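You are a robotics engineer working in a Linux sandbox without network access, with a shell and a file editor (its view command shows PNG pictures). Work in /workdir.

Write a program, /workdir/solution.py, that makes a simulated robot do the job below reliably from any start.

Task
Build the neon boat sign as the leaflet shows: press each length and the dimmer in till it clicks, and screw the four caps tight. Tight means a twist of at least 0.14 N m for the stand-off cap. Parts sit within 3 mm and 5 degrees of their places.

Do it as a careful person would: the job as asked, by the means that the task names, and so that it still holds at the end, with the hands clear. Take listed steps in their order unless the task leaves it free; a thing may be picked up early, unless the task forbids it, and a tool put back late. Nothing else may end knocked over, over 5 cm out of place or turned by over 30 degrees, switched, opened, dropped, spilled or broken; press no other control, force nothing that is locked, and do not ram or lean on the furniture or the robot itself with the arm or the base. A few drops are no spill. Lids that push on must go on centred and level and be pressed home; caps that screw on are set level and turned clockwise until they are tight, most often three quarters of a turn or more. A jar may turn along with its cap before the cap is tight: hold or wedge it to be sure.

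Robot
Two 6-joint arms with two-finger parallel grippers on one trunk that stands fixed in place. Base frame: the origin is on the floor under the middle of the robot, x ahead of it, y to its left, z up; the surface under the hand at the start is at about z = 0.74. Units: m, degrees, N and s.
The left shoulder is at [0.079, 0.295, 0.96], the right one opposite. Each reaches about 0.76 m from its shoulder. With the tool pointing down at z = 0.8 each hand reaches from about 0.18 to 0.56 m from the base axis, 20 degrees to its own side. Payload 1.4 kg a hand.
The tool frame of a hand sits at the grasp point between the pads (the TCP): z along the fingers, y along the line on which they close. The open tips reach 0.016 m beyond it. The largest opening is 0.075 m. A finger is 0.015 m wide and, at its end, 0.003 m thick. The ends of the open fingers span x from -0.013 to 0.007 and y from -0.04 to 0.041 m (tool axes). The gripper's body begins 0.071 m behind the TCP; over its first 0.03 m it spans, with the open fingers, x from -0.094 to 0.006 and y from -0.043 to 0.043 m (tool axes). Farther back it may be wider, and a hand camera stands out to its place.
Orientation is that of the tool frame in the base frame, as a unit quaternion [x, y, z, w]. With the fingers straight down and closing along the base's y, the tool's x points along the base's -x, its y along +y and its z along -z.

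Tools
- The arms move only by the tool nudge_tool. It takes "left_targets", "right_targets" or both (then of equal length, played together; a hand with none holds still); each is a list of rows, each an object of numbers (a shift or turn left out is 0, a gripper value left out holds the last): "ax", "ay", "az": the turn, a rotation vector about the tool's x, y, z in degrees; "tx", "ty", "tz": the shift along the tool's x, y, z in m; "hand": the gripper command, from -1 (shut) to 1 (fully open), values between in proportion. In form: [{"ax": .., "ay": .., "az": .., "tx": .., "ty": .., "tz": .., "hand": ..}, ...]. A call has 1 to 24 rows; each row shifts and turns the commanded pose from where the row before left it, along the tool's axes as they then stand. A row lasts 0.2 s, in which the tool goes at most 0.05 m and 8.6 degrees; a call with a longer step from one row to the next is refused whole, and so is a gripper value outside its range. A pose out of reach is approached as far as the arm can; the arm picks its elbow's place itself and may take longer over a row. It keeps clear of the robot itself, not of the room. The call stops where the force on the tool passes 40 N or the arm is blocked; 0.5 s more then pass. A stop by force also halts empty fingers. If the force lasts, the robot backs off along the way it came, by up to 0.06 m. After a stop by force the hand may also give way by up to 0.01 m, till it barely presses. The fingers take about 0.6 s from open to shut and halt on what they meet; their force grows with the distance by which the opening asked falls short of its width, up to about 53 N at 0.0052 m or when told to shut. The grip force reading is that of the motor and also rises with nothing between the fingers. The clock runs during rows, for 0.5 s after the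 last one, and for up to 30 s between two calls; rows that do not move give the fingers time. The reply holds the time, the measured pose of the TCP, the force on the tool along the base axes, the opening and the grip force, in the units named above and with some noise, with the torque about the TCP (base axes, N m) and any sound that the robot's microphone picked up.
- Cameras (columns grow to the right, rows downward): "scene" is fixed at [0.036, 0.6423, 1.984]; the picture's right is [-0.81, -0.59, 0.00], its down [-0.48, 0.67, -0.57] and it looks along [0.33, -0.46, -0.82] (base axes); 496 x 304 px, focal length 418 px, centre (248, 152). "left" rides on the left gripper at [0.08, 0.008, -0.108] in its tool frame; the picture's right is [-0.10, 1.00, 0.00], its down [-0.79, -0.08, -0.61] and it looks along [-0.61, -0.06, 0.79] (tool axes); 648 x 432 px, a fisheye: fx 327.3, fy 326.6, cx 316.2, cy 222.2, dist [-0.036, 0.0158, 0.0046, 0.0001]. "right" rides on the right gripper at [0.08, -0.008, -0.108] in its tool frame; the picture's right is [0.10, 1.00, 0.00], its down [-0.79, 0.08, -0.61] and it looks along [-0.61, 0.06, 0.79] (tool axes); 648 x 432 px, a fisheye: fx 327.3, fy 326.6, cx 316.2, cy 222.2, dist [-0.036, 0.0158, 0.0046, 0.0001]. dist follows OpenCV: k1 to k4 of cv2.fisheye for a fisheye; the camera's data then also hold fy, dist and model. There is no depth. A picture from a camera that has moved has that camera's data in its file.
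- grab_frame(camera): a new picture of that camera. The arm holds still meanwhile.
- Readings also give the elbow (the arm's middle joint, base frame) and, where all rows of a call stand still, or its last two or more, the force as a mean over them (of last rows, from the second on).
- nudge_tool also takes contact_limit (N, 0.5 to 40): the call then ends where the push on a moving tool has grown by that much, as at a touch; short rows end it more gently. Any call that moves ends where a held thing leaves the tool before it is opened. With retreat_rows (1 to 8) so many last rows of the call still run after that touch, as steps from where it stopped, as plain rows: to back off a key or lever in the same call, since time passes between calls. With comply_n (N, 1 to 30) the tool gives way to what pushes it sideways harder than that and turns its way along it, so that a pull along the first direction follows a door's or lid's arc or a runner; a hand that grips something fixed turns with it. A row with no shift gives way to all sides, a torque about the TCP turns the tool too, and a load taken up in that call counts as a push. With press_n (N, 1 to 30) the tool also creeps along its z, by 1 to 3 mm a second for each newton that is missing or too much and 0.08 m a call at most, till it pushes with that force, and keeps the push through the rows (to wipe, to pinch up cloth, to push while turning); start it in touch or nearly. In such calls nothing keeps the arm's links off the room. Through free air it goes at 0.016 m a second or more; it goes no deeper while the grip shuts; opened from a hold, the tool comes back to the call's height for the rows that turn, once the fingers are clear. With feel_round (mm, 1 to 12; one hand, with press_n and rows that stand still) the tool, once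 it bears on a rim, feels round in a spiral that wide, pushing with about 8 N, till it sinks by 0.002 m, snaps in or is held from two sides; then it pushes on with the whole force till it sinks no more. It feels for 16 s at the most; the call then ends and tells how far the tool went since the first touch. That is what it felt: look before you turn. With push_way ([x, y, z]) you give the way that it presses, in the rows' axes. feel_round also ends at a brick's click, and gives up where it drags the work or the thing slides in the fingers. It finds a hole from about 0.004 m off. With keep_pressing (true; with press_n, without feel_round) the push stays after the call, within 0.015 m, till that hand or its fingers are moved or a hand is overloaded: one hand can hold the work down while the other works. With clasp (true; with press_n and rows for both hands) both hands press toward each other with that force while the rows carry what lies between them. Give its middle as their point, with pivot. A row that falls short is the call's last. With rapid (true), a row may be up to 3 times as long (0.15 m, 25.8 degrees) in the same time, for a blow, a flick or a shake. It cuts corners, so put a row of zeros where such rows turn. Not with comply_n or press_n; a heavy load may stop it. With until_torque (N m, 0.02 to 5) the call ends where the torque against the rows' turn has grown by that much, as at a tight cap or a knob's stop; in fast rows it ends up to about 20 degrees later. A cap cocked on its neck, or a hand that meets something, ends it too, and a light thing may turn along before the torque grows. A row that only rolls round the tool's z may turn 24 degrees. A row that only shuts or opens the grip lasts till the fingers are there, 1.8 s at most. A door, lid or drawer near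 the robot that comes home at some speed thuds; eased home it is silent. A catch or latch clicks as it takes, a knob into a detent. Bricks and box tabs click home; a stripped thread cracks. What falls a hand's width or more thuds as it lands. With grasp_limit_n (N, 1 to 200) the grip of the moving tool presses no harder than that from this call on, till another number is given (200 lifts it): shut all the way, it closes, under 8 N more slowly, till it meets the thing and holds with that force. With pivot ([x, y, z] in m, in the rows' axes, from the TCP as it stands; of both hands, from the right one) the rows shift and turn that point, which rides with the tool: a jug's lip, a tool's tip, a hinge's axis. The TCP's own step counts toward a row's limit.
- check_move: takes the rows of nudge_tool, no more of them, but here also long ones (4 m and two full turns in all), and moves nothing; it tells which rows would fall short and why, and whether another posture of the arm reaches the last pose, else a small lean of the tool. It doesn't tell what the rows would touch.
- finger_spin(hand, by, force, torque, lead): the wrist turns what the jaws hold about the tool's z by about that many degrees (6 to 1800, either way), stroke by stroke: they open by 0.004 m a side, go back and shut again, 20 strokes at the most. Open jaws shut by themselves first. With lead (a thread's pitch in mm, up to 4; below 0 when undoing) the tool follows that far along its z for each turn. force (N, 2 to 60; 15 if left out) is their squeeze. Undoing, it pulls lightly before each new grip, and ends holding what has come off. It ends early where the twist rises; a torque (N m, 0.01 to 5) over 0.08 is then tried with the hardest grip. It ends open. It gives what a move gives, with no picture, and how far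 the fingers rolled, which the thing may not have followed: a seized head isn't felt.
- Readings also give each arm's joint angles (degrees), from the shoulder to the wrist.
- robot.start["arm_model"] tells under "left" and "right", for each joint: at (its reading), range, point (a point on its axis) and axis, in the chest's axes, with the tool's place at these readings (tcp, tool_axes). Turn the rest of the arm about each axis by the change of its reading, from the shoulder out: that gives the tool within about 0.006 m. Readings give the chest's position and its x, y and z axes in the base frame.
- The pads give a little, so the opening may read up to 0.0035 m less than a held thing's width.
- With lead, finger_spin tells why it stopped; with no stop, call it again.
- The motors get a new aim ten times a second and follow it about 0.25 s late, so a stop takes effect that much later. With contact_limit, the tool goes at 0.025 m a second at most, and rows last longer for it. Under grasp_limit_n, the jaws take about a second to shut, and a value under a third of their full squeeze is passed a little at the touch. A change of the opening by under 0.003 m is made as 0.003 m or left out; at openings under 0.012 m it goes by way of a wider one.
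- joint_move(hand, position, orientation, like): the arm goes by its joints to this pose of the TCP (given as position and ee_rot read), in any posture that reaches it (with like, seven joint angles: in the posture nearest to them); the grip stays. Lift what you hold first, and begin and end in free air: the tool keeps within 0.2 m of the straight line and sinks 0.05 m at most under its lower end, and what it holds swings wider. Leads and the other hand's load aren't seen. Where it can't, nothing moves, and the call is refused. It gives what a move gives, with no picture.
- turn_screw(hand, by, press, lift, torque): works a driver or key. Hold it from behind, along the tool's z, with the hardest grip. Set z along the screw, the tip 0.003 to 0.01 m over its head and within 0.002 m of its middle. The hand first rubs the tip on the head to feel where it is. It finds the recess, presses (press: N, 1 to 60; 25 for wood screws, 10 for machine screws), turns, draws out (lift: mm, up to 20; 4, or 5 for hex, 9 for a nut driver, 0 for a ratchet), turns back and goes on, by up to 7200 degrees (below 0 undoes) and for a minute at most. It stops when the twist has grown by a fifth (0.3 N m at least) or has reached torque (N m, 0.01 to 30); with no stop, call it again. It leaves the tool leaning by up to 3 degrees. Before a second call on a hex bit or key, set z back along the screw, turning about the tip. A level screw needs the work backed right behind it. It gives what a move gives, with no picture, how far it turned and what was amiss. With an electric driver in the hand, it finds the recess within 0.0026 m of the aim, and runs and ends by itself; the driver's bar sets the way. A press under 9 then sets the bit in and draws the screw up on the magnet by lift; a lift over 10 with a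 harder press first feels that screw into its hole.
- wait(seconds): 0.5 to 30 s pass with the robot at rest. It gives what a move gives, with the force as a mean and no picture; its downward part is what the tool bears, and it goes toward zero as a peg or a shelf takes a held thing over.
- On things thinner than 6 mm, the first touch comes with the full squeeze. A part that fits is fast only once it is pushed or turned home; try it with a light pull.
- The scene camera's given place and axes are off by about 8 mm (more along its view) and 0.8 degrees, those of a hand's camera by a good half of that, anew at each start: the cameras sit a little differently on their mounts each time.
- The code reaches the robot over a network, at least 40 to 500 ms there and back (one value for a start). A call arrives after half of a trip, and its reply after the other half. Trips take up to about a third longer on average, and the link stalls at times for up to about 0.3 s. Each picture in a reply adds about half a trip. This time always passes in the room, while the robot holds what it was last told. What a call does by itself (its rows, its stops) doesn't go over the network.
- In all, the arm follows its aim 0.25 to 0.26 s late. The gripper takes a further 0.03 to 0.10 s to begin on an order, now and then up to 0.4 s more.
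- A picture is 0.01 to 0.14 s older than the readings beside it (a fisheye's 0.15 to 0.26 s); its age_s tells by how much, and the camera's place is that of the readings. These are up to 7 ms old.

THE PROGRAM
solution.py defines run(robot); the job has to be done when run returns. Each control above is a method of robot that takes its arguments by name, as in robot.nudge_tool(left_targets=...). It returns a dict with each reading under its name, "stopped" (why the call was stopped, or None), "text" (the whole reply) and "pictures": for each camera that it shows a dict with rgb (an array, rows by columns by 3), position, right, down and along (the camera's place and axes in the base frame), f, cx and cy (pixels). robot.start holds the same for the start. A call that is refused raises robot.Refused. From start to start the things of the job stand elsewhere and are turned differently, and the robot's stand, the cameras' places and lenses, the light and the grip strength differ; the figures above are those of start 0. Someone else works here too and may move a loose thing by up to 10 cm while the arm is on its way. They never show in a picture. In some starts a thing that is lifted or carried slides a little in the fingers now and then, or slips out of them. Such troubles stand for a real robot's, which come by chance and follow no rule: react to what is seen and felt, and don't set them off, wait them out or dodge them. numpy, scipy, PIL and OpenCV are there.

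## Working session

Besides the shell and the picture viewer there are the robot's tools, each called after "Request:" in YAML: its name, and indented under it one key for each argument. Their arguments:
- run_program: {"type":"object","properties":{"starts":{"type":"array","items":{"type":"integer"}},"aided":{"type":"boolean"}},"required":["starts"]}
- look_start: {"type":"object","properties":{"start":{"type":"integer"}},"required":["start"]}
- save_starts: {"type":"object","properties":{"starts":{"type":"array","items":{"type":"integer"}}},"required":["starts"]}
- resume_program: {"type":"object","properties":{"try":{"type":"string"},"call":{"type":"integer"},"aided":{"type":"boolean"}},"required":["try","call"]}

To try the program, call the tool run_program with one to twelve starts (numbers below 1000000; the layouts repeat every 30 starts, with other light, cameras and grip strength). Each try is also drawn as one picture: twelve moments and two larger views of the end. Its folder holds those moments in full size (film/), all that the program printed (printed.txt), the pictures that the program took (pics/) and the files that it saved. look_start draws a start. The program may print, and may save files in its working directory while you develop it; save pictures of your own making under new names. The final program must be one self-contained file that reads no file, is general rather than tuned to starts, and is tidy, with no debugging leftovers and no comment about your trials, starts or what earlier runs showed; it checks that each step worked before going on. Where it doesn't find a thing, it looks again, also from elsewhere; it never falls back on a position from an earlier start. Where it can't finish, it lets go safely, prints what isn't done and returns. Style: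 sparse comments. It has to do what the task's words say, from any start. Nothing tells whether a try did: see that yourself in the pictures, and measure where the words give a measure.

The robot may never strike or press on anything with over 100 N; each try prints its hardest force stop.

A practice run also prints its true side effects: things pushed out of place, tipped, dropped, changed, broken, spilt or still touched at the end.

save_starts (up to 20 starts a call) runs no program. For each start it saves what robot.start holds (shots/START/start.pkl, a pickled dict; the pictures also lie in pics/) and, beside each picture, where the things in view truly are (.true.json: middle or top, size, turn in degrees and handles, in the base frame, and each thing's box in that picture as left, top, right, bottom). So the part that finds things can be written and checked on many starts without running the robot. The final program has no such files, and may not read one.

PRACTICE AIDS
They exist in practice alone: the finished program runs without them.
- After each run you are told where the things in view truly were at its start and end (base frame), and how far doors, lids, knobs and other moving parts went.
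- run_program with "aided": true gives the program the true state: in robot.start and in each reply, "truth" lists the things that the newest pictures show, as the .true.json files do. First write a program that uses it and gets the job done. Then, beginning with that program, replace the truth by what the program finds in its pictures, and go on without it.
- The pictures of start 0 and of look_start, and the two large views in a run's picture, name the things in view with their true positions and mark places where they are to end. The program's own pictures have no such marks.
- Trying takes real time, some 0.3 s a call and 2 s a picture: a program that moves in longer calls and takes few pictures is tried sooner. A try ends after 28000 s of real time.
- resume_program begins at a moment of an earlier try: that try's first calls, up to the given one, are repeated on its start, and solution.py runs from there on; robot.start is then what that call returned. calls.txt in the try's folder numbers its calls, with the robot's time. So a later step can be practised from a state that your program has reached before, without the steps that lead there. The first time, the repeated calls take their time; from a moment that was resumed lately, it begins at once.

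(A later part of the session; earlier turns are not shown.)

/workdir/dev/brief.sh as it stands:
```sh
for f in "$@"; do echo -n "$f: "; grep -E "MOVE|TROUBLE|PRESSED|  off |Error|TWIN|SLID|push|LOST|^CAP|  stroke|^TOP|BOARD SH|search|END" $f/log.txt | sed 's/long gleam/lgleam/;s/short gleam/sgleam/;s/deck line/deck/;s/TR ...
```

```bash
cd /workdir; free -m; cat /sys/fs/cgroup/memory.max /sys/fs/cgroup/memory.peak /sys/fs/cgroup/memory.events 2>/dev/null; nproc; dmesg 2>/dev/null | tail -5; df -h /workdir | tail -1; du -sh runs; bash dev/brief.sh runs/026_start{8,11,17,22,26}
```

```text
               total        used        free      shared  buff/cache   available
Mem:            3984         376        2951          13         890        3607
Swap:              0           0           0
2
/dev/vda        252G  8.7G   73G  11% /
6.0G	runs
runs/026_start8: ; wave@94 r5.2M; wave@131 r3.6M; wave@184 r3.6M; wave@211 r3.9M~; wave@237 r3.6M; wave@264 r3.6M; wave@292 r4.2M; wave@321 r3.5M; wave@352 r3.5M; wave@378 r3.5M; wave@405 r3.5M; wave@431 r3.5M; wave@458 r3.5M; wave@484 r3.5M; wave@512 r3.5M~; wave@538 r3.5M; wave@564 r3.5M; wave@590 r3.5M; wave@615 r3.6M~; wave@645 r3.5M; wave@673 r3.5M; wave@702 r3.5M; wave@731 r3.5M; wave@760 r3.5M; wave@786 r3.5M; wave@814 r3.5M; wave@839 r3.5M; wave@866 r3.5M; wave@893 r3.6M~; wave@920 r3.5M; wave@946 r3.5M; wave@973 r3.5M; wave@999 r3.5M; wave@1025 r3.5M; wave@1051 r3.5M; wave@1079 r3.5M; wave@1109 r3.6M~; wave@1136 r3.5M; wave@1161 r3.6M~; wave@1189 r3.5M; wave@1216 r3.6M~; wave@1242 r3.5M; wave@1268 r3.5M; wave@1295 r3.5M; wave@1323 r3.5M; wave@1352 r3.5M; wave@1378 r3.5M; wave@1403 r3.5M; wave@1429 r3.6M~; wave@1457 r3.5M; wave@1484 r3.5M; wave@1509 r3.5M; wave@1537 r3.5M; wave@1564 r3.5M; wave@1590 r3.5M; wave@1616 r3.5M;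 hull@1642 l4.4M; hull@1676 l0.1. OK22; deck@1727 l0.6R [!otherside ]; deck@1752 l3.8M; deck@1787 l0.4R; deck@1805 l0.5. OK22; mast@1859 l12.9M; mast@1909 l0.7R; mast@1928 l1.2. OK30; pennant@1977 l0.4R; pennant@1995 l5.8M; pennant@2025 l2.7..... OK14; jib@2109 l1.1...... [!does not go into its place ]; jib@2202 l1.0. OK30; mainsail@2236 r0.6. NO30. POKEr OK44; horizon@2325 r0.1R [!otherside ]; horizon@2349 r2.8R [!otherside ]; horizon@2370 r4.3M; horizon@2403 r0.7R [!otherside ]; horizon@2425 r2.8R [!otherside ]; horizon@2447 r3.7M; horizon@2476 r1.6R [!otherside ]; horizon@2496 r1.6R [!otherside ]; horizon@2518 r4.7M; horizon@2550 r2.0R [!otherside ]; sun@2570 r1.1. OK30; lgleam@2619 l0.1R [!stopped in row 3 (left hand): the force on the tool passed ]; lgleam@2644 l1.1. NO14... OK14 [    log('key',round(robot.start['left_position'][0],4));spy=] [    if job.robot.time>2700 or open('log.txt').read().count(']
runs/026_start11: ; wave@97 l0.2T. OK22; wave@204 r0.6. OK22; hull@255 l0.5. OK22 [!notthere ]; deck@327 l5.3M; deck@364 l0.1R; deck@385 l0.3. OK30; mast@442 l0.4R; mast@463 l1.1. OK30; pennant@517 l0.2R [!otherside ]; pennant@542 l2.9R [!otherside ]; pennant@570 l4.0M; pennant@605 l1.5R [!otherside ]; pennant@628 l3.1R [!otherside ]; pennant@651 l4.3M; pennant@689 l2.1R; pennant@709 l13.2.. NO14~.. NO14. POKEl NO14 [!does not click ] POKEl NO14 [!does not click ]; jib@830 l4.5M; jib@863 l1.0. OK30; mainsail@918 l8.2M; mainsail@949 r1.0. OK14; horizon@1010 r0.1R; horizon@1033 r0.4. OK22; sun@1080 r1.2. OK14; lgleam@1135 r0.2R; lgleam@1164 r0.3. OK22; sgleam@1220 l0.2R; sgleam@1244 l1.9...... [!does not go into its place ]; sgleam@1397 r1.4.. OK14; gull@1449 r3.5. OK30; gull@1492 r6.5M; gull@1531 r5.5~..... NO14. POKEr NO14 [!does not click ] POKEr NO14 [!does not click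 ] POKEr NO14 [!does not click ] POKEl NO14 [!does not click ] POKEr BSH OK14; dimmer@1760 l2.0 [!cannot be seated from this grip ]; dimmer@1802 l2.1 [!do not get round the dimmer ]; dimmer@1821 l3.0 BSH~. NO22. REGRIPl OK30; cap@1896 r0.8....~. [!a pose is out of reach ]; cap@1988 r0.9 BSH.~.; SCREW@2041 r 112 112 112 112 112 112 112 112 111 73* 15*; cap@2288 r0.1..; SCREW@2329 r 142 142 142 143 142 142 142 82* 24*; cap@2511 r0.8...; SCREW@2560 l 142 142 142 142 142 142 142 102* 10* [    log('key',round(robot.start['left_position'][0],4));spy=] [    if job.robot.time>2700 or open('log.txt').read().count(']
runs/026_start17: ; wave@103 r0.8T. OK30; wave@189 r0.5. OK22; hull@240 l0.6. OK14; deck@301 l20.1M [!have missed the deck ]; deck@332 l20.3M [!have missed the deck ]; deck@353 l21.8M [!has moved ]; deck@363 l24.2M [!has moved ]; deck@382 l22.3M [!have missed the deck ]; deck@411 l25.4M [!has moved ]; deck@424 l26.7M [!have missed the deck ]; mast@447 l1.0. OK30; pennant@500 l0.1R; pennant@522 l10.1. NO14~. POKEr NO14 [!does not click ] POKEr NO14 [!does not click ] POKEl NO14 [!does not click ] POKEl NO14 [!does not click ] POKEr NO14 [!does not click ] POKEl NO14 [!does not click ]; jib@756 l5.1M; jib@788 l1.1. OK30; mainsail@844 l4.6M; mainsail@877 r0.6. OK30?????????????????????; horizon@1113 r6.7M; horizon@1151 r0.1R; horizon@1173 r0.5. OK14; sun@1225 r2.2. OK30; lgleam@1289 l0.4R; lgleam@1314 l2.1... OK14; sgleam@1397 l0.2R [!otherside ]; sgleam@1425 l2.6R; sgleam@1445 l2.3.. OK22; gull@1505 r5.8. NO30. POKEr OK22; gull@1593 r3.9. OK22; dimmer@1642 l1.8~.....~. [!does not go into its place ]; dimmer@1778 l1.9. OK22; cap@1819 r0.0.; SCREW@1860 r 142 142 142 142 142 142 142 79* 5*; cap@2062 r0.7..; SCREW@2106 r 119 9* 119 119 7* 4* [!does not screw tight ]; SCREW@2243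 r 127 126 5* 126 126 127 92* 14*; cap@2434 r0.3.; SCREW@2473 l BSH 143 142 138* 142 142 142 142 86* 4* [    log('key',round(robot.start['left_position'][0],4));spy=] [    if job.robot.time>2700 or open('log.txt').read().count(']
runs/026_start22: ; wave@91 r0.4T. OK22; wave@161 r1.4. OK22; hull@220 r0.9~. OK30; deck@272 r1.0. OK30; mast@332 l0.4R; mast@353 l3.9M; mast@388 r0.3. OK30????????????????????????????????????; pennant@790 r3.3M [!otherside ]; pennant@796 r8.9M~ [!something is in the way of the pennant ]?????????????????????????????? [!notthere ]?????????????????????????????? [!notthere ]??????????????????????????????; pennant@1717 r7.6M [!has moved ]; pennant@1727 l8.2M [!something is in the way of the pennant ]??????????????????????????????????????????????????? [LOST no pennant can be found within reach]; jib@2259 l5.4M; jib@2303 l1.1 [!is not where it was ]; jib@2351 l2.6 [!is not where it was ]; jib@2401 r1.0 [!is not where it was ]; jib@2460 r1.5 [!is not where it was ]; jib@2511 r2.7 [!is not where it was ]; jib@2557 r3.1 [!is not where it was ]; jib@2605 r3.9 [!is not where it was ]; mainsail@2649 l0.7 [!is not where it was ] [    log('key',round(robot.start['left_position'][0],4));spy=] [    if job.robot.time>2700 or open('log.txt').read().count(']
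runs/026_start26: ; wave@114 l0.6. OK22; wave@174 r0.6. OK22; hull@235 l0.5. OK22; deck@305 l0.3R; deck@334 l0.8. OK22; mast@392 l0.4R; mast@415 l1.8. OK14 [!notthere ]; pennant@485 r0.1R [!otherside ]; pennant@515 l1.8R [!otherside ]; pennant@561 r4.1M; pennant@610 l0.6R; pennant@644 r5.3. NO30~.~.... NO30. POKEr OK30; jib@810 l4.4M; jib@852 l1.0.. OK22; mainsail@939 l4.3M; mainsail@977 r0.9. OK30; horizon@1042 r6.5M; horizon@1086 l0.1R; horizon@1118 r0.5. OK30; sun@1186 r1.1. OK30; lgleam@1248 l15.4M [!otherside ]; lgleam@1273 l19.0M~; lgleam@1334 r0.2R; lgleam@1358 r0.4. OK30; sgleam@1417 l0.1R; sgleam@1441 l3.0...... [!does not go into its place ]; sgleam@1601 r1.6. OK22; gull@1656 r3.3. OK14; gull@1699 r3.4.. OK22???????????????????????????????????????; dimmer@1984 l17.5M [!notthere ]?????????????????????????????; dimmer@2314 r10.7M [!has moved ]?????????????????????????????; dimmer@2612 r12.1M [!have missed the dimmer ]??; dimmer@2668 l15.4M [!have missed the dimmer ]; dimmer@2697 l16.3M [!notthere ] [    log('key',round(robot.start['left_position'][0],4));spy=] [    if job.robot.time>2700 or open('log.txt').read().count(']
```

```bash
cd /workdir; L=runs/026_start22/log.txt; grep THINGS $L | cut -c1-900; n=$(grep -n "PRESSED mast" $L | cut -d: -f1); sed -n "$((n+1)),$((n+75))p" $L | cut -c1-190 | awk '!/search/ || (++k<9) || /pennant/' | head -60
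```

```text
THINGS [('short gleam', [0.405, 0.326]), ('jib', [0.654, 0.332]), ('dimmer', [0.558, 0.264]), ('mast', [0.464, 0.333]), ('hull', [0.398, 0.186]), ('deck line', [0.462, 0.113]), ('mainsail', [0.548, 0.121]), ('pennant', [0.739, 0.147]), ('long gleam', [0.659, 0.155]), ('wave', [0.328, -0.46]), ('cap', [0.335, -0.59]), ('gull', [0.42, -0.712]), ('cap', [0.431, -0.611]), ('cap', [0.513, -0.575]), ('cap', [0.564, -0.448]), ('wave', [0.607, -0.603]), ('gull', [0.402, -0.554]), ('sun', [0.45, -0.453])] board [ 0.52 -0.17] -91
  end 443.5
checkpoint c198 call 198 t 443.5
  FOOT 60 eye [ 161.49 -136.06   76.18] [33.7, 2.2] False
  crease 0.14
  spot 60 pennant 33 1.00 sd 4.4 [ 2.16 -2.51 -0.46 -0.    0.   -0.38]
  search 61 [0.74 0.15] [('pennant', array([0.74, 0.15, 0.74]))] [([0.739, 0.147, 0.746], -131.0, 90)]
  search 62 [0.74 0.15] [('pennant', array([0.74, 0.15, 0.74]))] [([0.739, 0.147, 0.746], -131.0, 90)]
  search 63 [0.74 0.15] [('pennant', array([0.74, 0.15, 0.74]))] [([0.739, 0.147, 0.746], -131.0, 90)]
  search 64 [0.64 0.09] [('pennant', array([0.74, 0.15, 0.74]))] [([0.739, 0.147, 0.746], -131.0, 90)]
  search 65 [0.64 0.27] [('pennant', array([0.74, 0.15, 0.74]))] [([0.739, 0.147, 0.746], -131.0, 90)]
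  search 66 [ 0.64 -0.09] [('pennant', array([0.74, 0.15, 0.74]))] [([0.739, 0.147, 0.746], -131.0, 90)]
  ADRIFT [ 0.05  0.46 -0.34  2.7  -0.44  1.35]
  search 67 [0.46 0.09] [('pennant', array([0.74, 0.15, 0.74]))] [([0.739, 0.147, 0.746], -131.0, 90)]
  search 68 [0.46 0.27] [('pennant', array([0.74, 0.15, 0.74]))] [([0.739, 0.147, 0.746], -131.0, 90)]
  search 69 [0.64 0.45] [('pennant', array([0.74, 0.15, 0.74]))] [([0.739, 0.147, 0.746], -131.0, 90)]
  search 70 [ 0.46 -0.09] [('pennant', array([0.74, 0.15, 0.74]))] [([0.739, 0.147, 0.746], -131.0, 90)]
  search 71 [0.46 0.45] [('pennant', array([0.74, 0.15, 0.74]))] [([0.739, 0.147, 0.746], -131.0, 90)]
  search 72 [ 0.64 -0.27] [('pennant', array([0.74, 0.15, 0.74]))] [([0.739, 0.147, 0.746], -131.0, 90)]
  search 73 [0.28 0.09] [('pennant', array([0.74, 0.15, 0.74]))] [([0.739, 0.147, 0.746], -131.0, 90)]
  search 74 [0.28 0.27] [('pennant', array([0.74, 0.15, 0.74]))] [([0.739, 0.147, 0.746], -131.0, 90)]
  search 75 [0.64 0.63] [('pennant', array([0.74, 0.15, 0.74]))] [([0.739, 0.147, 0.746], -131.0, 90)]
  search 76 [ 0.46 -0.27] [('pennant', array([0.74, 0.15, 0.74]))] [([0.739, 0.147, 0.746], -131.0, 90)]
  search 77 [ 0.28 -0.09] [('pennant', array([0.74, 0.15, 0.74]))] []
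  search 78 [0.28 0.45] [('pennant', array([0.74, 0.15, 0.74]))] [([0.739, 0.147, 0.746], -131.0, 90)]
  search 79 [0.46 0.63] [('pennant', array([0.74, 0.15, 0.74]))] []
  search 80 [ 0.64 -0.45] [('pennant', array([0.74, 0.15, 0.74]))] []
  search 81 [ 0.28 -0.27] [('pennant', array([0.74, 0.15, 0.74]))] [([0.739, 0.147, 0.746], -131.0, 90)]
  search 82 [ 0.46 -0.45] [('pennant', array([0.74, 0.15, 0.74]))] [([0.739, 0.147, 0.746], -131.0, 90)]
  search 83 [0.28 0.63] [('pennant', array([0.74, 0.15, 0.74]))] [([0.739, 0.147, 0.746], -131.0, 90)]
  search 84 [ 0.28 -0.45] [('pennant', array([0.74, 0.15, 0.74]))] []
  search 85 [ 0.64 -0.63] [('pennant', array([0.74, 0.15, 0.74]))] []
  search 86 [ 0.46 -0.63] [('pennant', array([0.74, 0.15, 0.74]))] []
  search 87 [ 0.28 -0.63] [('pennant', array([0.74, 0.15, 0.74]))] []
  search 88 [0.64 0.09] [('pennant', array([0.74, 0.15, 0.74]))] [([0.739, 0.147, 0.746], -131.0, 90)]
  search 89 [0.64 0.27] [('pennant', array([0.74, 0.15, 0.74]))] [([0.739, 0.147, 0.746], -131.0, 90)]
  search 90 [ 0.64 -0.09] [('pennant', array([0.74, 0.15, 0.74]))] [([0.739, 0.147, 0.746], -131.0, 90)]
  search 91 [0.46 0.09] [('pennant', array([0.74, 0.15, 0.74]))] [([0.739, 0.147, 0.746], -131.0, 90)]
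  search 92 [0.46 0.27] [('pennant', array([0.74, 0.15, 0.74]))] [([0.739, 0.147, 0.746], -131.0, 90)]
  search 93 [0.64 0.45] [('pennant', array([0.74, 0.15, 0.74]))] [([0.739, 0.147, 0.746], -131.0, 90)]
  search 94 [ 0.46 -0.09] [('pennant', array([0.74, 0.15, 0.74]))] []
  search 95 [0.46 0.45] [('pennant', array([0.74, 0.15, 0.74]))] [([0.739, 0.147, 0.746], -131.0, 90)]
  search 96 [ 0.64 -0.27] [('pennant', array([0.74, 0.15, 0.74])), ('pennant', array([ 0.46, -0.05,  0.77]))] [([0.739, 0.147, 0.746], -131.0, 90)]
  FOOT 97 eye [-67.34 118.7  123.4 ] [40.3, 43.4] False
  crease 0.21
  spot 97 pennant 23 0.70 sd 3.6 [  5.73  16.35  -6.23  -4.24  -2.42 165.82]
MOVE pennant right cost 3.3 carry [ 0.32 -0.05] from [ 0.45 -0.04  0.77] to [-0.03  0.11] hold [-1.77 -0.   19.4 ] tilt 12 t 790.6 call 293
  ways [16.6, 29.8, 28.5]
  spot 98 pennant 29 0.88 sd 4.0 [-4.11  3.53  0.76  3.44 -0.31  2.39]
TROUBLE the pennant rests on another side than expected 
MOVE pennant right cost 8.9 carry [0.37 0.07] from [ 0.46 -0.04  0.77] to [-0.03  0.11] hold [ 9.5  -0.   19.19] tilt 33 t 796.8 call 295
  ways [27.6, 51.3, 32.4]
  spot 99 pennant 26 0.79 sd 5.4 [ 2.15 -0.19  1.03 -0.13  2.08 -0.14]
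  close 42 0.64 [ 3.43 -0.12  0.99  1.46  1.23  0.97] open 0.028999999999999998 z 31.1
  grip miss [ 0.85  1.56  0.01  1.28 -2.25  0.1 ]
  ADRIFT [ 0.    3.46  1.75 -0.18  0.   -1.38]
  hold 101 w 11.5 5 0.56 0.58 doubt 68 81 [-0.64 -0.21  1.49  0.    0.82  0.59]
  ADRIFT [-0.59 -3.72 -0.95 15.78 -3.22  2.18]
  hold 102 w 11.5 2 0.22 0.57 doubt 113 48 [-0.31 -0.16  0.71  0.06  0.4   1.  ]
  SLID [-1.5   1.    2.91 -0.19  2.58 -0.61]
  put miss [ 21.04  45.31 -26.77   8.24  -4.98   5.08] F [-10.  -15.2  34.9]
```

```bash
cd /workdir; wc -l src/*; ls dev; free -m; cat src/10_geom.py src/20_shapes.py
```

```text
   175 src/10_geom.py
   159 src/20_shapes.py
   439 src/30_vision.py
   291 src/40_arm.py
   170 src/50_bench.py
   273 src/60_plan.py
   146 src/70_hands.py
   349 src/80_work.py
   106 src/85_caps.py
   154 src/90_job.py
  2262 total
an.py
ba.py
base0.py
base1.py
brief.sh
build.py
cam.py
fing.py
fing2.py
harness.py
load.py
mock.py
plantest.py
replay.py
sub.py
truth.py
x1.py
x10.py
x11.py
x12.py
x13.py
x14.py
x15.py
x2.py
x3.py
x4.py
x5.py
x6.py
x7.py
x8.py
x9.py
               total        used        free      shared  buff/cache   available
Mem:            3984         376        2951          13         890        3608
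Swap:              0           0           0
"""Builds the neon boat sign with two arms, working from the hand cameras."""
import contextlib
import functools
import itertools

import cv2
import numpy as np
from scipy.spatial.transform import Rotation

TABLE_Z = 0.74
BOARD_Z = 0.7665
UP = np.array([0.0, 0.0, 1.0])
DOWN = np.diag([-1.0, 1.0, -1.0])
SIDE = {'left': 1, 'right': -1}


class Trouble(Exception):
    """A step did not work out; it may be tried again."""


# ---------------------------------------------------------------- geometry

def pose(rot=None, pos=(0.0, 0.0, 0.0)):
    rot, pos = np.eye(3) if rot is None else np.asarray(rot), np.asarray(pos, float)
    out = np.zeros(np.broadcast_shapes(rot.shape[:-2], pos.shape[:-1]) + (4, 4))
    out[..., :3, :3], out[..., :3, 3], out[..., 3, 3] = rot, pos, 1
    return out


def turn(axis, degrees):
    a = np.radians(degrees)
    i, j = (axis + 1) % 3, (axis + 2) % 3
    out = np.zeros(np.shape(a) + (3, 3))
    out[..., axis, axis] = 1
    out[..., i, i] = out[..., j, j] = np.cos(a)
    out[..., j, i], out[..., i, j] = np.sin(a), -np.sin(a)
    return out


def inv(m):
    rot = np.swapaxes(m[..., :3, :3], -1, -2)
    return pose(rot, -(rot @ m[..., :3, 3:])[..., 0])


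def apply(m, points):
    points = np.asarray(points, float)
    if m.ndim == 2:
        return points @ m[:3, :3].T + m[:3, 3]
    return points @ np.swapaxes(m[..., :3, :3], -1, -2) + m[..., None, :3, 3]


def twist(x):
    return pose(Rotation.from_rotvec(x[3:]).as_matrix(), x[:3])


def untwist(m):
    return np.concatenate([m[..., :3, 3], Rotation.from_matrix(m[..., :3, :3]).as_rotvec()], -1)


def shifted(m, offset):
    out = np.array(m)
    out[..., :3, 3] += offset
    return out


def flat_pose(x, y, z, yaw):
    return pose(turn(2, yaw), np.stack(np.broadcast_arrays(x, y, z), -1))


def yaw_of(m):
    return np.degrees(np.arctan2(m[..., 1, 0], m[..., 0, 0]))


def unit(v):
    return v / np.maximum(np.linalg.norm(v, axis=-1, keepdims=True), 1e-12)


def norm(v):
    return np.linalg.norm(v, axis=-1)


def angle_between(a, b):
    return np.degrees(np.arccos(np.clip(np.sum(unit(a) * unit(b), -1), -1, 1)))


def blend(a, b, count):
    """Poses on the straight way from a to b, without a."""
    t = np.arange(1, count + 1)[:, None] / count
    spin = untwist(inv(a) @ b)[3:]
    return pose(a[:3, :3] @ Rotation.from_rotvec(spin * t).as_matrix(), a[:3, 3] + t * (b[:3, 3] - a[:3, 3]))


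def grid(*axes):
    return np.stack(np.meshgrid(*axes, indexing='ij'), -1).reshape(-1, len(axes))


# ---------------------------------------------------------------- kinematics

JOINT_AXES = (2, 1, 1, 1, 2, 0)
LINKS = ((0.02, 0, 0), (0, 0, 0.264), (0.245, 0, 0.06), (0.0741, 0, 0), (0, 0, 0))
FLANGE = pose([[0, 0, 1], [0, 1, 0], [-1, 0, 0]], (0.1663, 0, -0.044))
LINK_MASSES = ((1, 1.47, (0, 0, 0.13)), (2, 0.98, (0.12, 0, 0.055)), (3, 0.47, (0.055, 0, 0.03)),
               (4, 0.4, (0, 0, 0)), (5, 0.75, (0.07, 0, -0.01)))
HAND_BALLS = np.array([(0.063, 0, -0.115, 0.039), (-0.03, 0, -0.057, 0.08)])  # centre and radius
BASE_CORNER = (0.158, 0.425, 0.845)


def arm_root(hand):
    return np.array([0.06, 0.3 * SIDE[hand], 0.96])


def link_frames(hand, q):
    frames = [pose(turn(2, q[..., 0]), arm_root(hand))]
    for j in range(1, 6):
        frames.append(frames[-1] @ pose(turn(JOINT_AXES[j], q[..., j]), LINKS[j - 1]))
    return frames


def forward(hand, q):
    return link_frames(hand, q)[-1] @ FLANGE


def inverse(hand, m):
    """Joint angles for tool poses; NaN where the arm is too short."""
    rot = m[..., :3, :3]
    wrist = m[..., :3, 3] - 0.1663 * rot[..., 2] - 0.044 * rot[..., 0] - arm_root(hand)
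    q1 = np.degrees(np.arctan2(wrist[..., 1], wrist[..., 0]))
    local = turn(2, -q1) @ rot
    q5 = np.degrees(np.arcsin(np.clip(local[..., 1, 2], -1, 1)))
    pitch = np.arctan2(-local[..., 2, 2], local[..., 0, 2])
    rest = turn(2, -q5) @ turn(1, -np.degrees(pitch)) @ local
    q6 = np.degrees(np.arctan2(rest[..., 2, 1], rest[..., 1, 1]))
    out = np.hypot(wrist[..., 0], wrist[..., 1]) - 0.02 - 0.0741 * np.cos(pitch)
    high = wrist[..., 2] + 0.0741 * np.sin(pitch)
    a, b, d = 0.264, np.hypot(0.245, 0.06), np.hypot(out, high)
    with np.errstate(invalid='ignore'):
        q2 = np.degrees(np.arctan2(out, high) - np.arccos((a * a + d * d - b * b) / (2 * a * d)))
        q3 = np.degrees(np.pi / 2 - np.arccos((a * a + b * b - d * d) / (2 * a * b)) + np.arctan2(0.06, 0.245))
    return np.stack([q1, q2, q3, np.degrees(pitch) - q2 - q3, q5, q6], -1)


def jacobian(hand, q, point=None):
    """Rows: shift of the point (m) and turn (rad) for one radian of each joint."""
    frames = link_frames(hand, q)
    point = (frames[-1] @ FLANGE)[..., :3, 3] if point is None else point
    axes = [f[..., :3, a] for f, a in zip(frames, JOINT_AXES)]
    return np.stack([np.concatenate([np.cross(a, point - f[..., :3, 3]), a], -1) for a, f in zip(axes, frames)], -1)


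def off_body(hand, q):
    """The room between the hand and the robot's base or the arm's post, as the robot itself reckons it."""
    balls = apply(forward(hand, q), HAND_BALLS[:, :3])
    base, post = norm((abs(balls) - BASE_CORNER).clip(0)), norm(balls[..., :2] - arm_root(hand)[:2]) - 0.053
    return (np.minimum(base, post) - HAND_BALLS[:, 3]).min(-1)


def weight_torque(hand, q):
    frames = link_frames(hand, q)
    torque, mass, moment = np.zeros(np.shape(q)), 0.0, 0.0
    for j, m, centre in LINK_MASSES[::-1]:
        mass += m
        moment = moment + m * (frames[j][..., :3, :3] @ np.array(centre, float) + frames[j][..., :3, 3])
        lever, axis = moment - mass * frames[j][..., :3, 3], frames[j][..., :3, JOINT_AXES[j]]
        torque[..., j] = 9.81 * (lever[..., 0] * axis[..., 1] - lever[..., 1] * axis[..., 0])
    return torque


def read_joints(hand, reply):
    """Joint readings, sharpened by the finer reading of the tool's position."""
    j, side = reply[hand + '_joint angles'], SIDE[hand]
    q = np.array([-side * j[0], j[1], j[3] - 90, j[4], side * (j[5] - 90), -side * j[6]])
    jac = np.radians(jacobian(hand, q)[:3])
    miss = np.array(reply[hand + '_position']) - forward(hand, q)[:3, 3]
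    return q + jac.T @ np.linalg.solve(jac @ jac.T + np.eye(3) * 0.002 ** 2, miss)

# ---------------------------------------------------------------- the kit (mm; board: x right, y up)

MM = 0.001
BOARD_HALF = np.array([0.18, 0.135])
CLIP_HEIGHT, SEAT_HEIGHT = 0.0105, 0.002
STUDS = grid((160, -160), (-115, 115))
D_SECTION = np.array([(-6, 4.5), (-6, 0), (-2, 0), (2, 0), (6, 0), (6, 4.5)]
                     + [(6 * np.cos(a), 9 + 6 * np.sin(a)) for a in np.linspace(0, np.pi, 9)]) * MM


def resample(line, step):
    run = np.concatenate([[0], np.cumsum(norm(np.diff(line, axis=0)))])
    at = np.linspace(0, run[-1], max(int(round(run[-1] / step)), 1) + 1)
    return np.stack([np.interp(at, run, column) for column in line.T], 1)


def filleted(corners, radius):
    corners = np.array(corners, float)
    out = [corners[0]]
    for a, b, c in zip(corners, corners[1:], corners[2:]):
        u, v = unit(a - b), unit(c - b)
        half = np.arccos(u @ v) / 2
        centre = b + unit(u + v) * radius / np.sin(half)
        spokes = [b + w * radius / np.tan(half) - centre for w in (u, v)]
        out += list(centre + radius * unit(np.linspace(*spokes, 16)))
    return np.array(out + [corners[-1]])


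def tangents(line):
    return unit(np.gradient(line, axis=0))


def sweep(line, section):
    across = np.cross(UP, tangents(line))
    return line[:, None] + across[:, None] * section[:, :1] + UP * section[:, 1:]


def in_view(eye, points, cores, lead=0.012):
    """Whether the rays to the points pass by the lengths with these cores, as far as they lie by the lead before them."""
    along = unit(points - eye) @ (cores - eye).T
    return ~np.any((norm(cores - eye) ** 2 - along ** 2 < 0.006 ** 2) & (along < norm(points - eye)[:, None] - lead), 1)


class Shape:
    """A solid made of rings, resting on z = 0, with the line along which it can be gripped."""

    def __init__(self, name, colour, rings, line, width, turns=(0,)):
        self.name, self.colour, self.rings, self.line, self.width, self.turns = name, colour, rings, line, width, turns
        self.points = rings.reshape(-1, 3)
        self.height, self.radius = self.points[:, 2].max(), norm(self.points[:, :2]).max()
        self.upright, self.on_side, self.core, self.centre = self, None, rings[2:-2].mean(1), line.mean(0)
        along, around = np.diff(rings, axis=0), np.roll(rings, -1, 1) - rings
        faces = unit(np.cross(around[:-1] + around[1:], along + np.roll(along, -1, 1)))
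        edges = [(rings[:-1] + along / 2, along, faces, np.roll(faces, 1, 1))]
        for end, sign in ((0, -1), (-1, 1)):
            lid = np.broadcast_to(sign * unit(along[end].mean(0)), faces[end].shape)
            edges.append((rings[end] + around[end] / 2, around[end], faces[end], lid))
        self.edges = [np.concatenate([e[i].reshape(-1, 3) for e in edges]) for i in range(4)]
        self.end = np.repeat([0, 1, 2], [e[0].size // 3 for e in edges])

    def outline(self, eye):
        """Points of the silhouette seen from the eye, the outward directions there, and the end that each is on."""
        at, along, first, second = self.edges
        rim = np.sum((eye - at) * first, 1) * np.sum((eye - at) * second, 1) < 0
        at, out = at[rim], unit(np.cross(along[rim], eye - at[rim]))
        out *= np.sign(np.sum(out * (first + second)[rim], 1, keepdims=True))
        free = in_view(eye, at + 0.0015 * out, self.core, -np.inf)
        return at[free], out[free], self.end[rim][free]

    def squashed(self, grasp, scale):
        """The shape as it looks when it gives between the pads."""
        rings = apply(grasp, apply(inv(grasp), self.rings) * (1, scale, 1))
        return Shape(self.name, self.colour, rings, self.line, self.width)


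def make_length(name, colour, path, turns=(0,)):
    line = resample(np.c_[path, np.zeros(len(path))] * MM, 0.004)
    shape = Shape(name, colour, sweep(line, D_SECTION), line, 0.012, turns)
    if len(path) == 2:
        foot_to_the_left = pose(turn(0, 90), (0, 0.0075, 0.006))
        shape.on_side = Shape(name, colour, apply(foot_to_the_left, shape.rings), line, 0.015)
        shape.on_side.upright = shape
    return shape


def make_straight(name, colour, length):
    return make_length(name, colour, [(-length / 2, 0), (length / 2, 0)], (0, 180))


def make_dimmer():
    line = np.linspace((-0.025, 0, 0), (0.025, 0, 0), 13)
    section = resample(np.array([(-13, 0), (13, 0), (13, 15), (-13, 15), (-13, 0)]) * MM, 0.0041)[:-1]
    return Shape('dimmer', 'grey', sweep(line, section), line, 0.026, (0, 180))


def make_cap():
    rim = turn(2, np.arange(0, 360, 7.5)) @ (0.012, 0, 0)
    return Shape('cap', 'steel', rim + np.linspace(0, 0.012, 3)[:, None, None] * UP, np.zeros((1, 3)), 0.024, range(0, 360, 15))


def make_stud():
    rim = turn(2, np.arange(0, 360, 30)) @ (MM, 0, 0)
    rings = np.array([radius * rim + z * MM * UP for radius, z in ((3.2, -2), (3.2, 2), (3.2, 5.8), (2, 7))])
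    return Shape('stud', 'steel', rings, np.zeros((1, 3)), 0.0064)


STUD = make_stud()


class Place:
    """Where a part belongs on the board, and the clips that take it."""

    def __init__(self, shape, x, y, clips=(), yaw=0):
        self.shape, self.seat = shape, flat_pose(x * MM, y * MM, SEAT_HEIGHT, yaw)
        self.clips, self.state = np.reshape(clips, (-1, 2)) * MM, 'empty'
        self.turned, self.tries = 0, 0


def make_places():
    """The leaflet's steps, in their order."""
    u, a = np.linspace(-58, 58, 117), np.linspace(0, np.pi, 90)
    wave = make_length('wave', 'blue', np.c_[u, 4.9 * np.sin(u * np.pi / 29)], (0, 180))
    hull = make_length('hull', 'red', filleted([(-82, 15), (-56, -15), (56, -15), (82, 15)], 18))
    jib = make_length('jib', 'green', filleted([(28, 44), (-34, -44), (28, -44)], 9))
    mainsail = make_length('mainsail', 'pink', filleted([(-32, 49), (38, -49), (-32, -49)], 9))
    sun = make_length('sun', 'orange', np.c_[40 * np.cos(a), 40 * np.sin(a) - 20])
    gull = make_length('gull', 'white', filleted([(-24, 7.5), (0, -8), (24, 7.5)], 9))
    cap = make_cap()
    return [Place(wave, -70, -108, [(-29, 0), (29, 0)]), Place(wave, 70, -108, [(-29, 0), (29, 0)]),
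            Place(hull, -60, -59, [(-42, -15), (42, -15)]),
            Place(make_straight('deck line', 'white', 104), -60, -41, [(-34.5, 0), (34.5, 0)]),
            Place(make_straight('mast', 'white', 140), -60, 48, [(-49, 0), (30.5, 0)], 90),
            Place(make_straight('pennant', 'red', 36), -25, 113, [(0, 0)]),
            Place(jib, -114, 32, [(17.5, 28.5), (6, -44)]),
            Place(mainsail, -2, 37, [(-19.5, 31.5), (-7.5, -49)]),
            Place(make_straight('horizon', 'purple', 112), 108, -22, [(-28, 0), (28, 0)]),
            Place(sun, 108, 16, [(-30, 6.7), (30, 6.7)]),
            Place(make_straight('long gleam', 'yellow', 72), 108, -50, [(-24.5, 0), (24.5, 0)]),
            Place(make_straight('short gleam', 'yellow', 40), 108, -78, [(0, 0)]),
            Place(gull, 52, 100.5, [(-14.6, 1), (14.6, 1)]), Place(gull, 112, 74.4, [(-14.6, 1), (14.6, 1)]),
            Place(make_dimmer(), -150, 58, [(0, 0)], 90)] + [Place(cap, x, y, [(0, 0)]) for x, y in STUDS]


# ---------------------------------------------------------------- the hand (tool frame)

MOUNT = {'left': pose(Rotation.from_matrix([[-0.0972, -0.7871, -0.6091], [0.9953, -0.0768, -0.0596],
                                            [0.0002, -0.6121, 0.7908]]).as_matrix(), (0.0798, 0.0079, -0.1073)),
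         'right': pose(Rotation.from_matrix([[0.0978, -0.787, -0.6091], [0.9952, 0.0773, 0.06],
                                             [-0.0002, -0.6121, 0.7908]]).as_matrix(), (0.0799, -0.0079, -0.1073))}
FINGER_CORNERS = np.array([
    [(5.94, 0, 16), (6.41, 2.37, 16), (6.41, 7.23, -11.49), (6.51, 23.21, -50), (-4.49, -0.82, 16), (-46.71, 1.56, -31.18)],
    [(5.25, 0, 16), (6.62, 2.87, 16), (6.34, 7.87, -11.12), (6.62, 23.69, -50), (-4.43, -0.13, 16), (-46.81, 2.18, -31.08)]]) * MM
FINGER_RINGS = np.array([[(6.4, 0, z), (6.4, thick, z), (back, thick, z), (back, 0, z)] for z, thick, back in
                         ((16, 2.7, -4.5), (-11.3, 7.6, -29), (-31, 15.6, -47), (-50, 23.5, -52), (-71, 24, -52))]) * MM
WIDE_OPEN = 0.075


def finger(points, side, opening):
    return (points + np.array([0, opening / 2, 0])) * np.array([1, side, 1])
```

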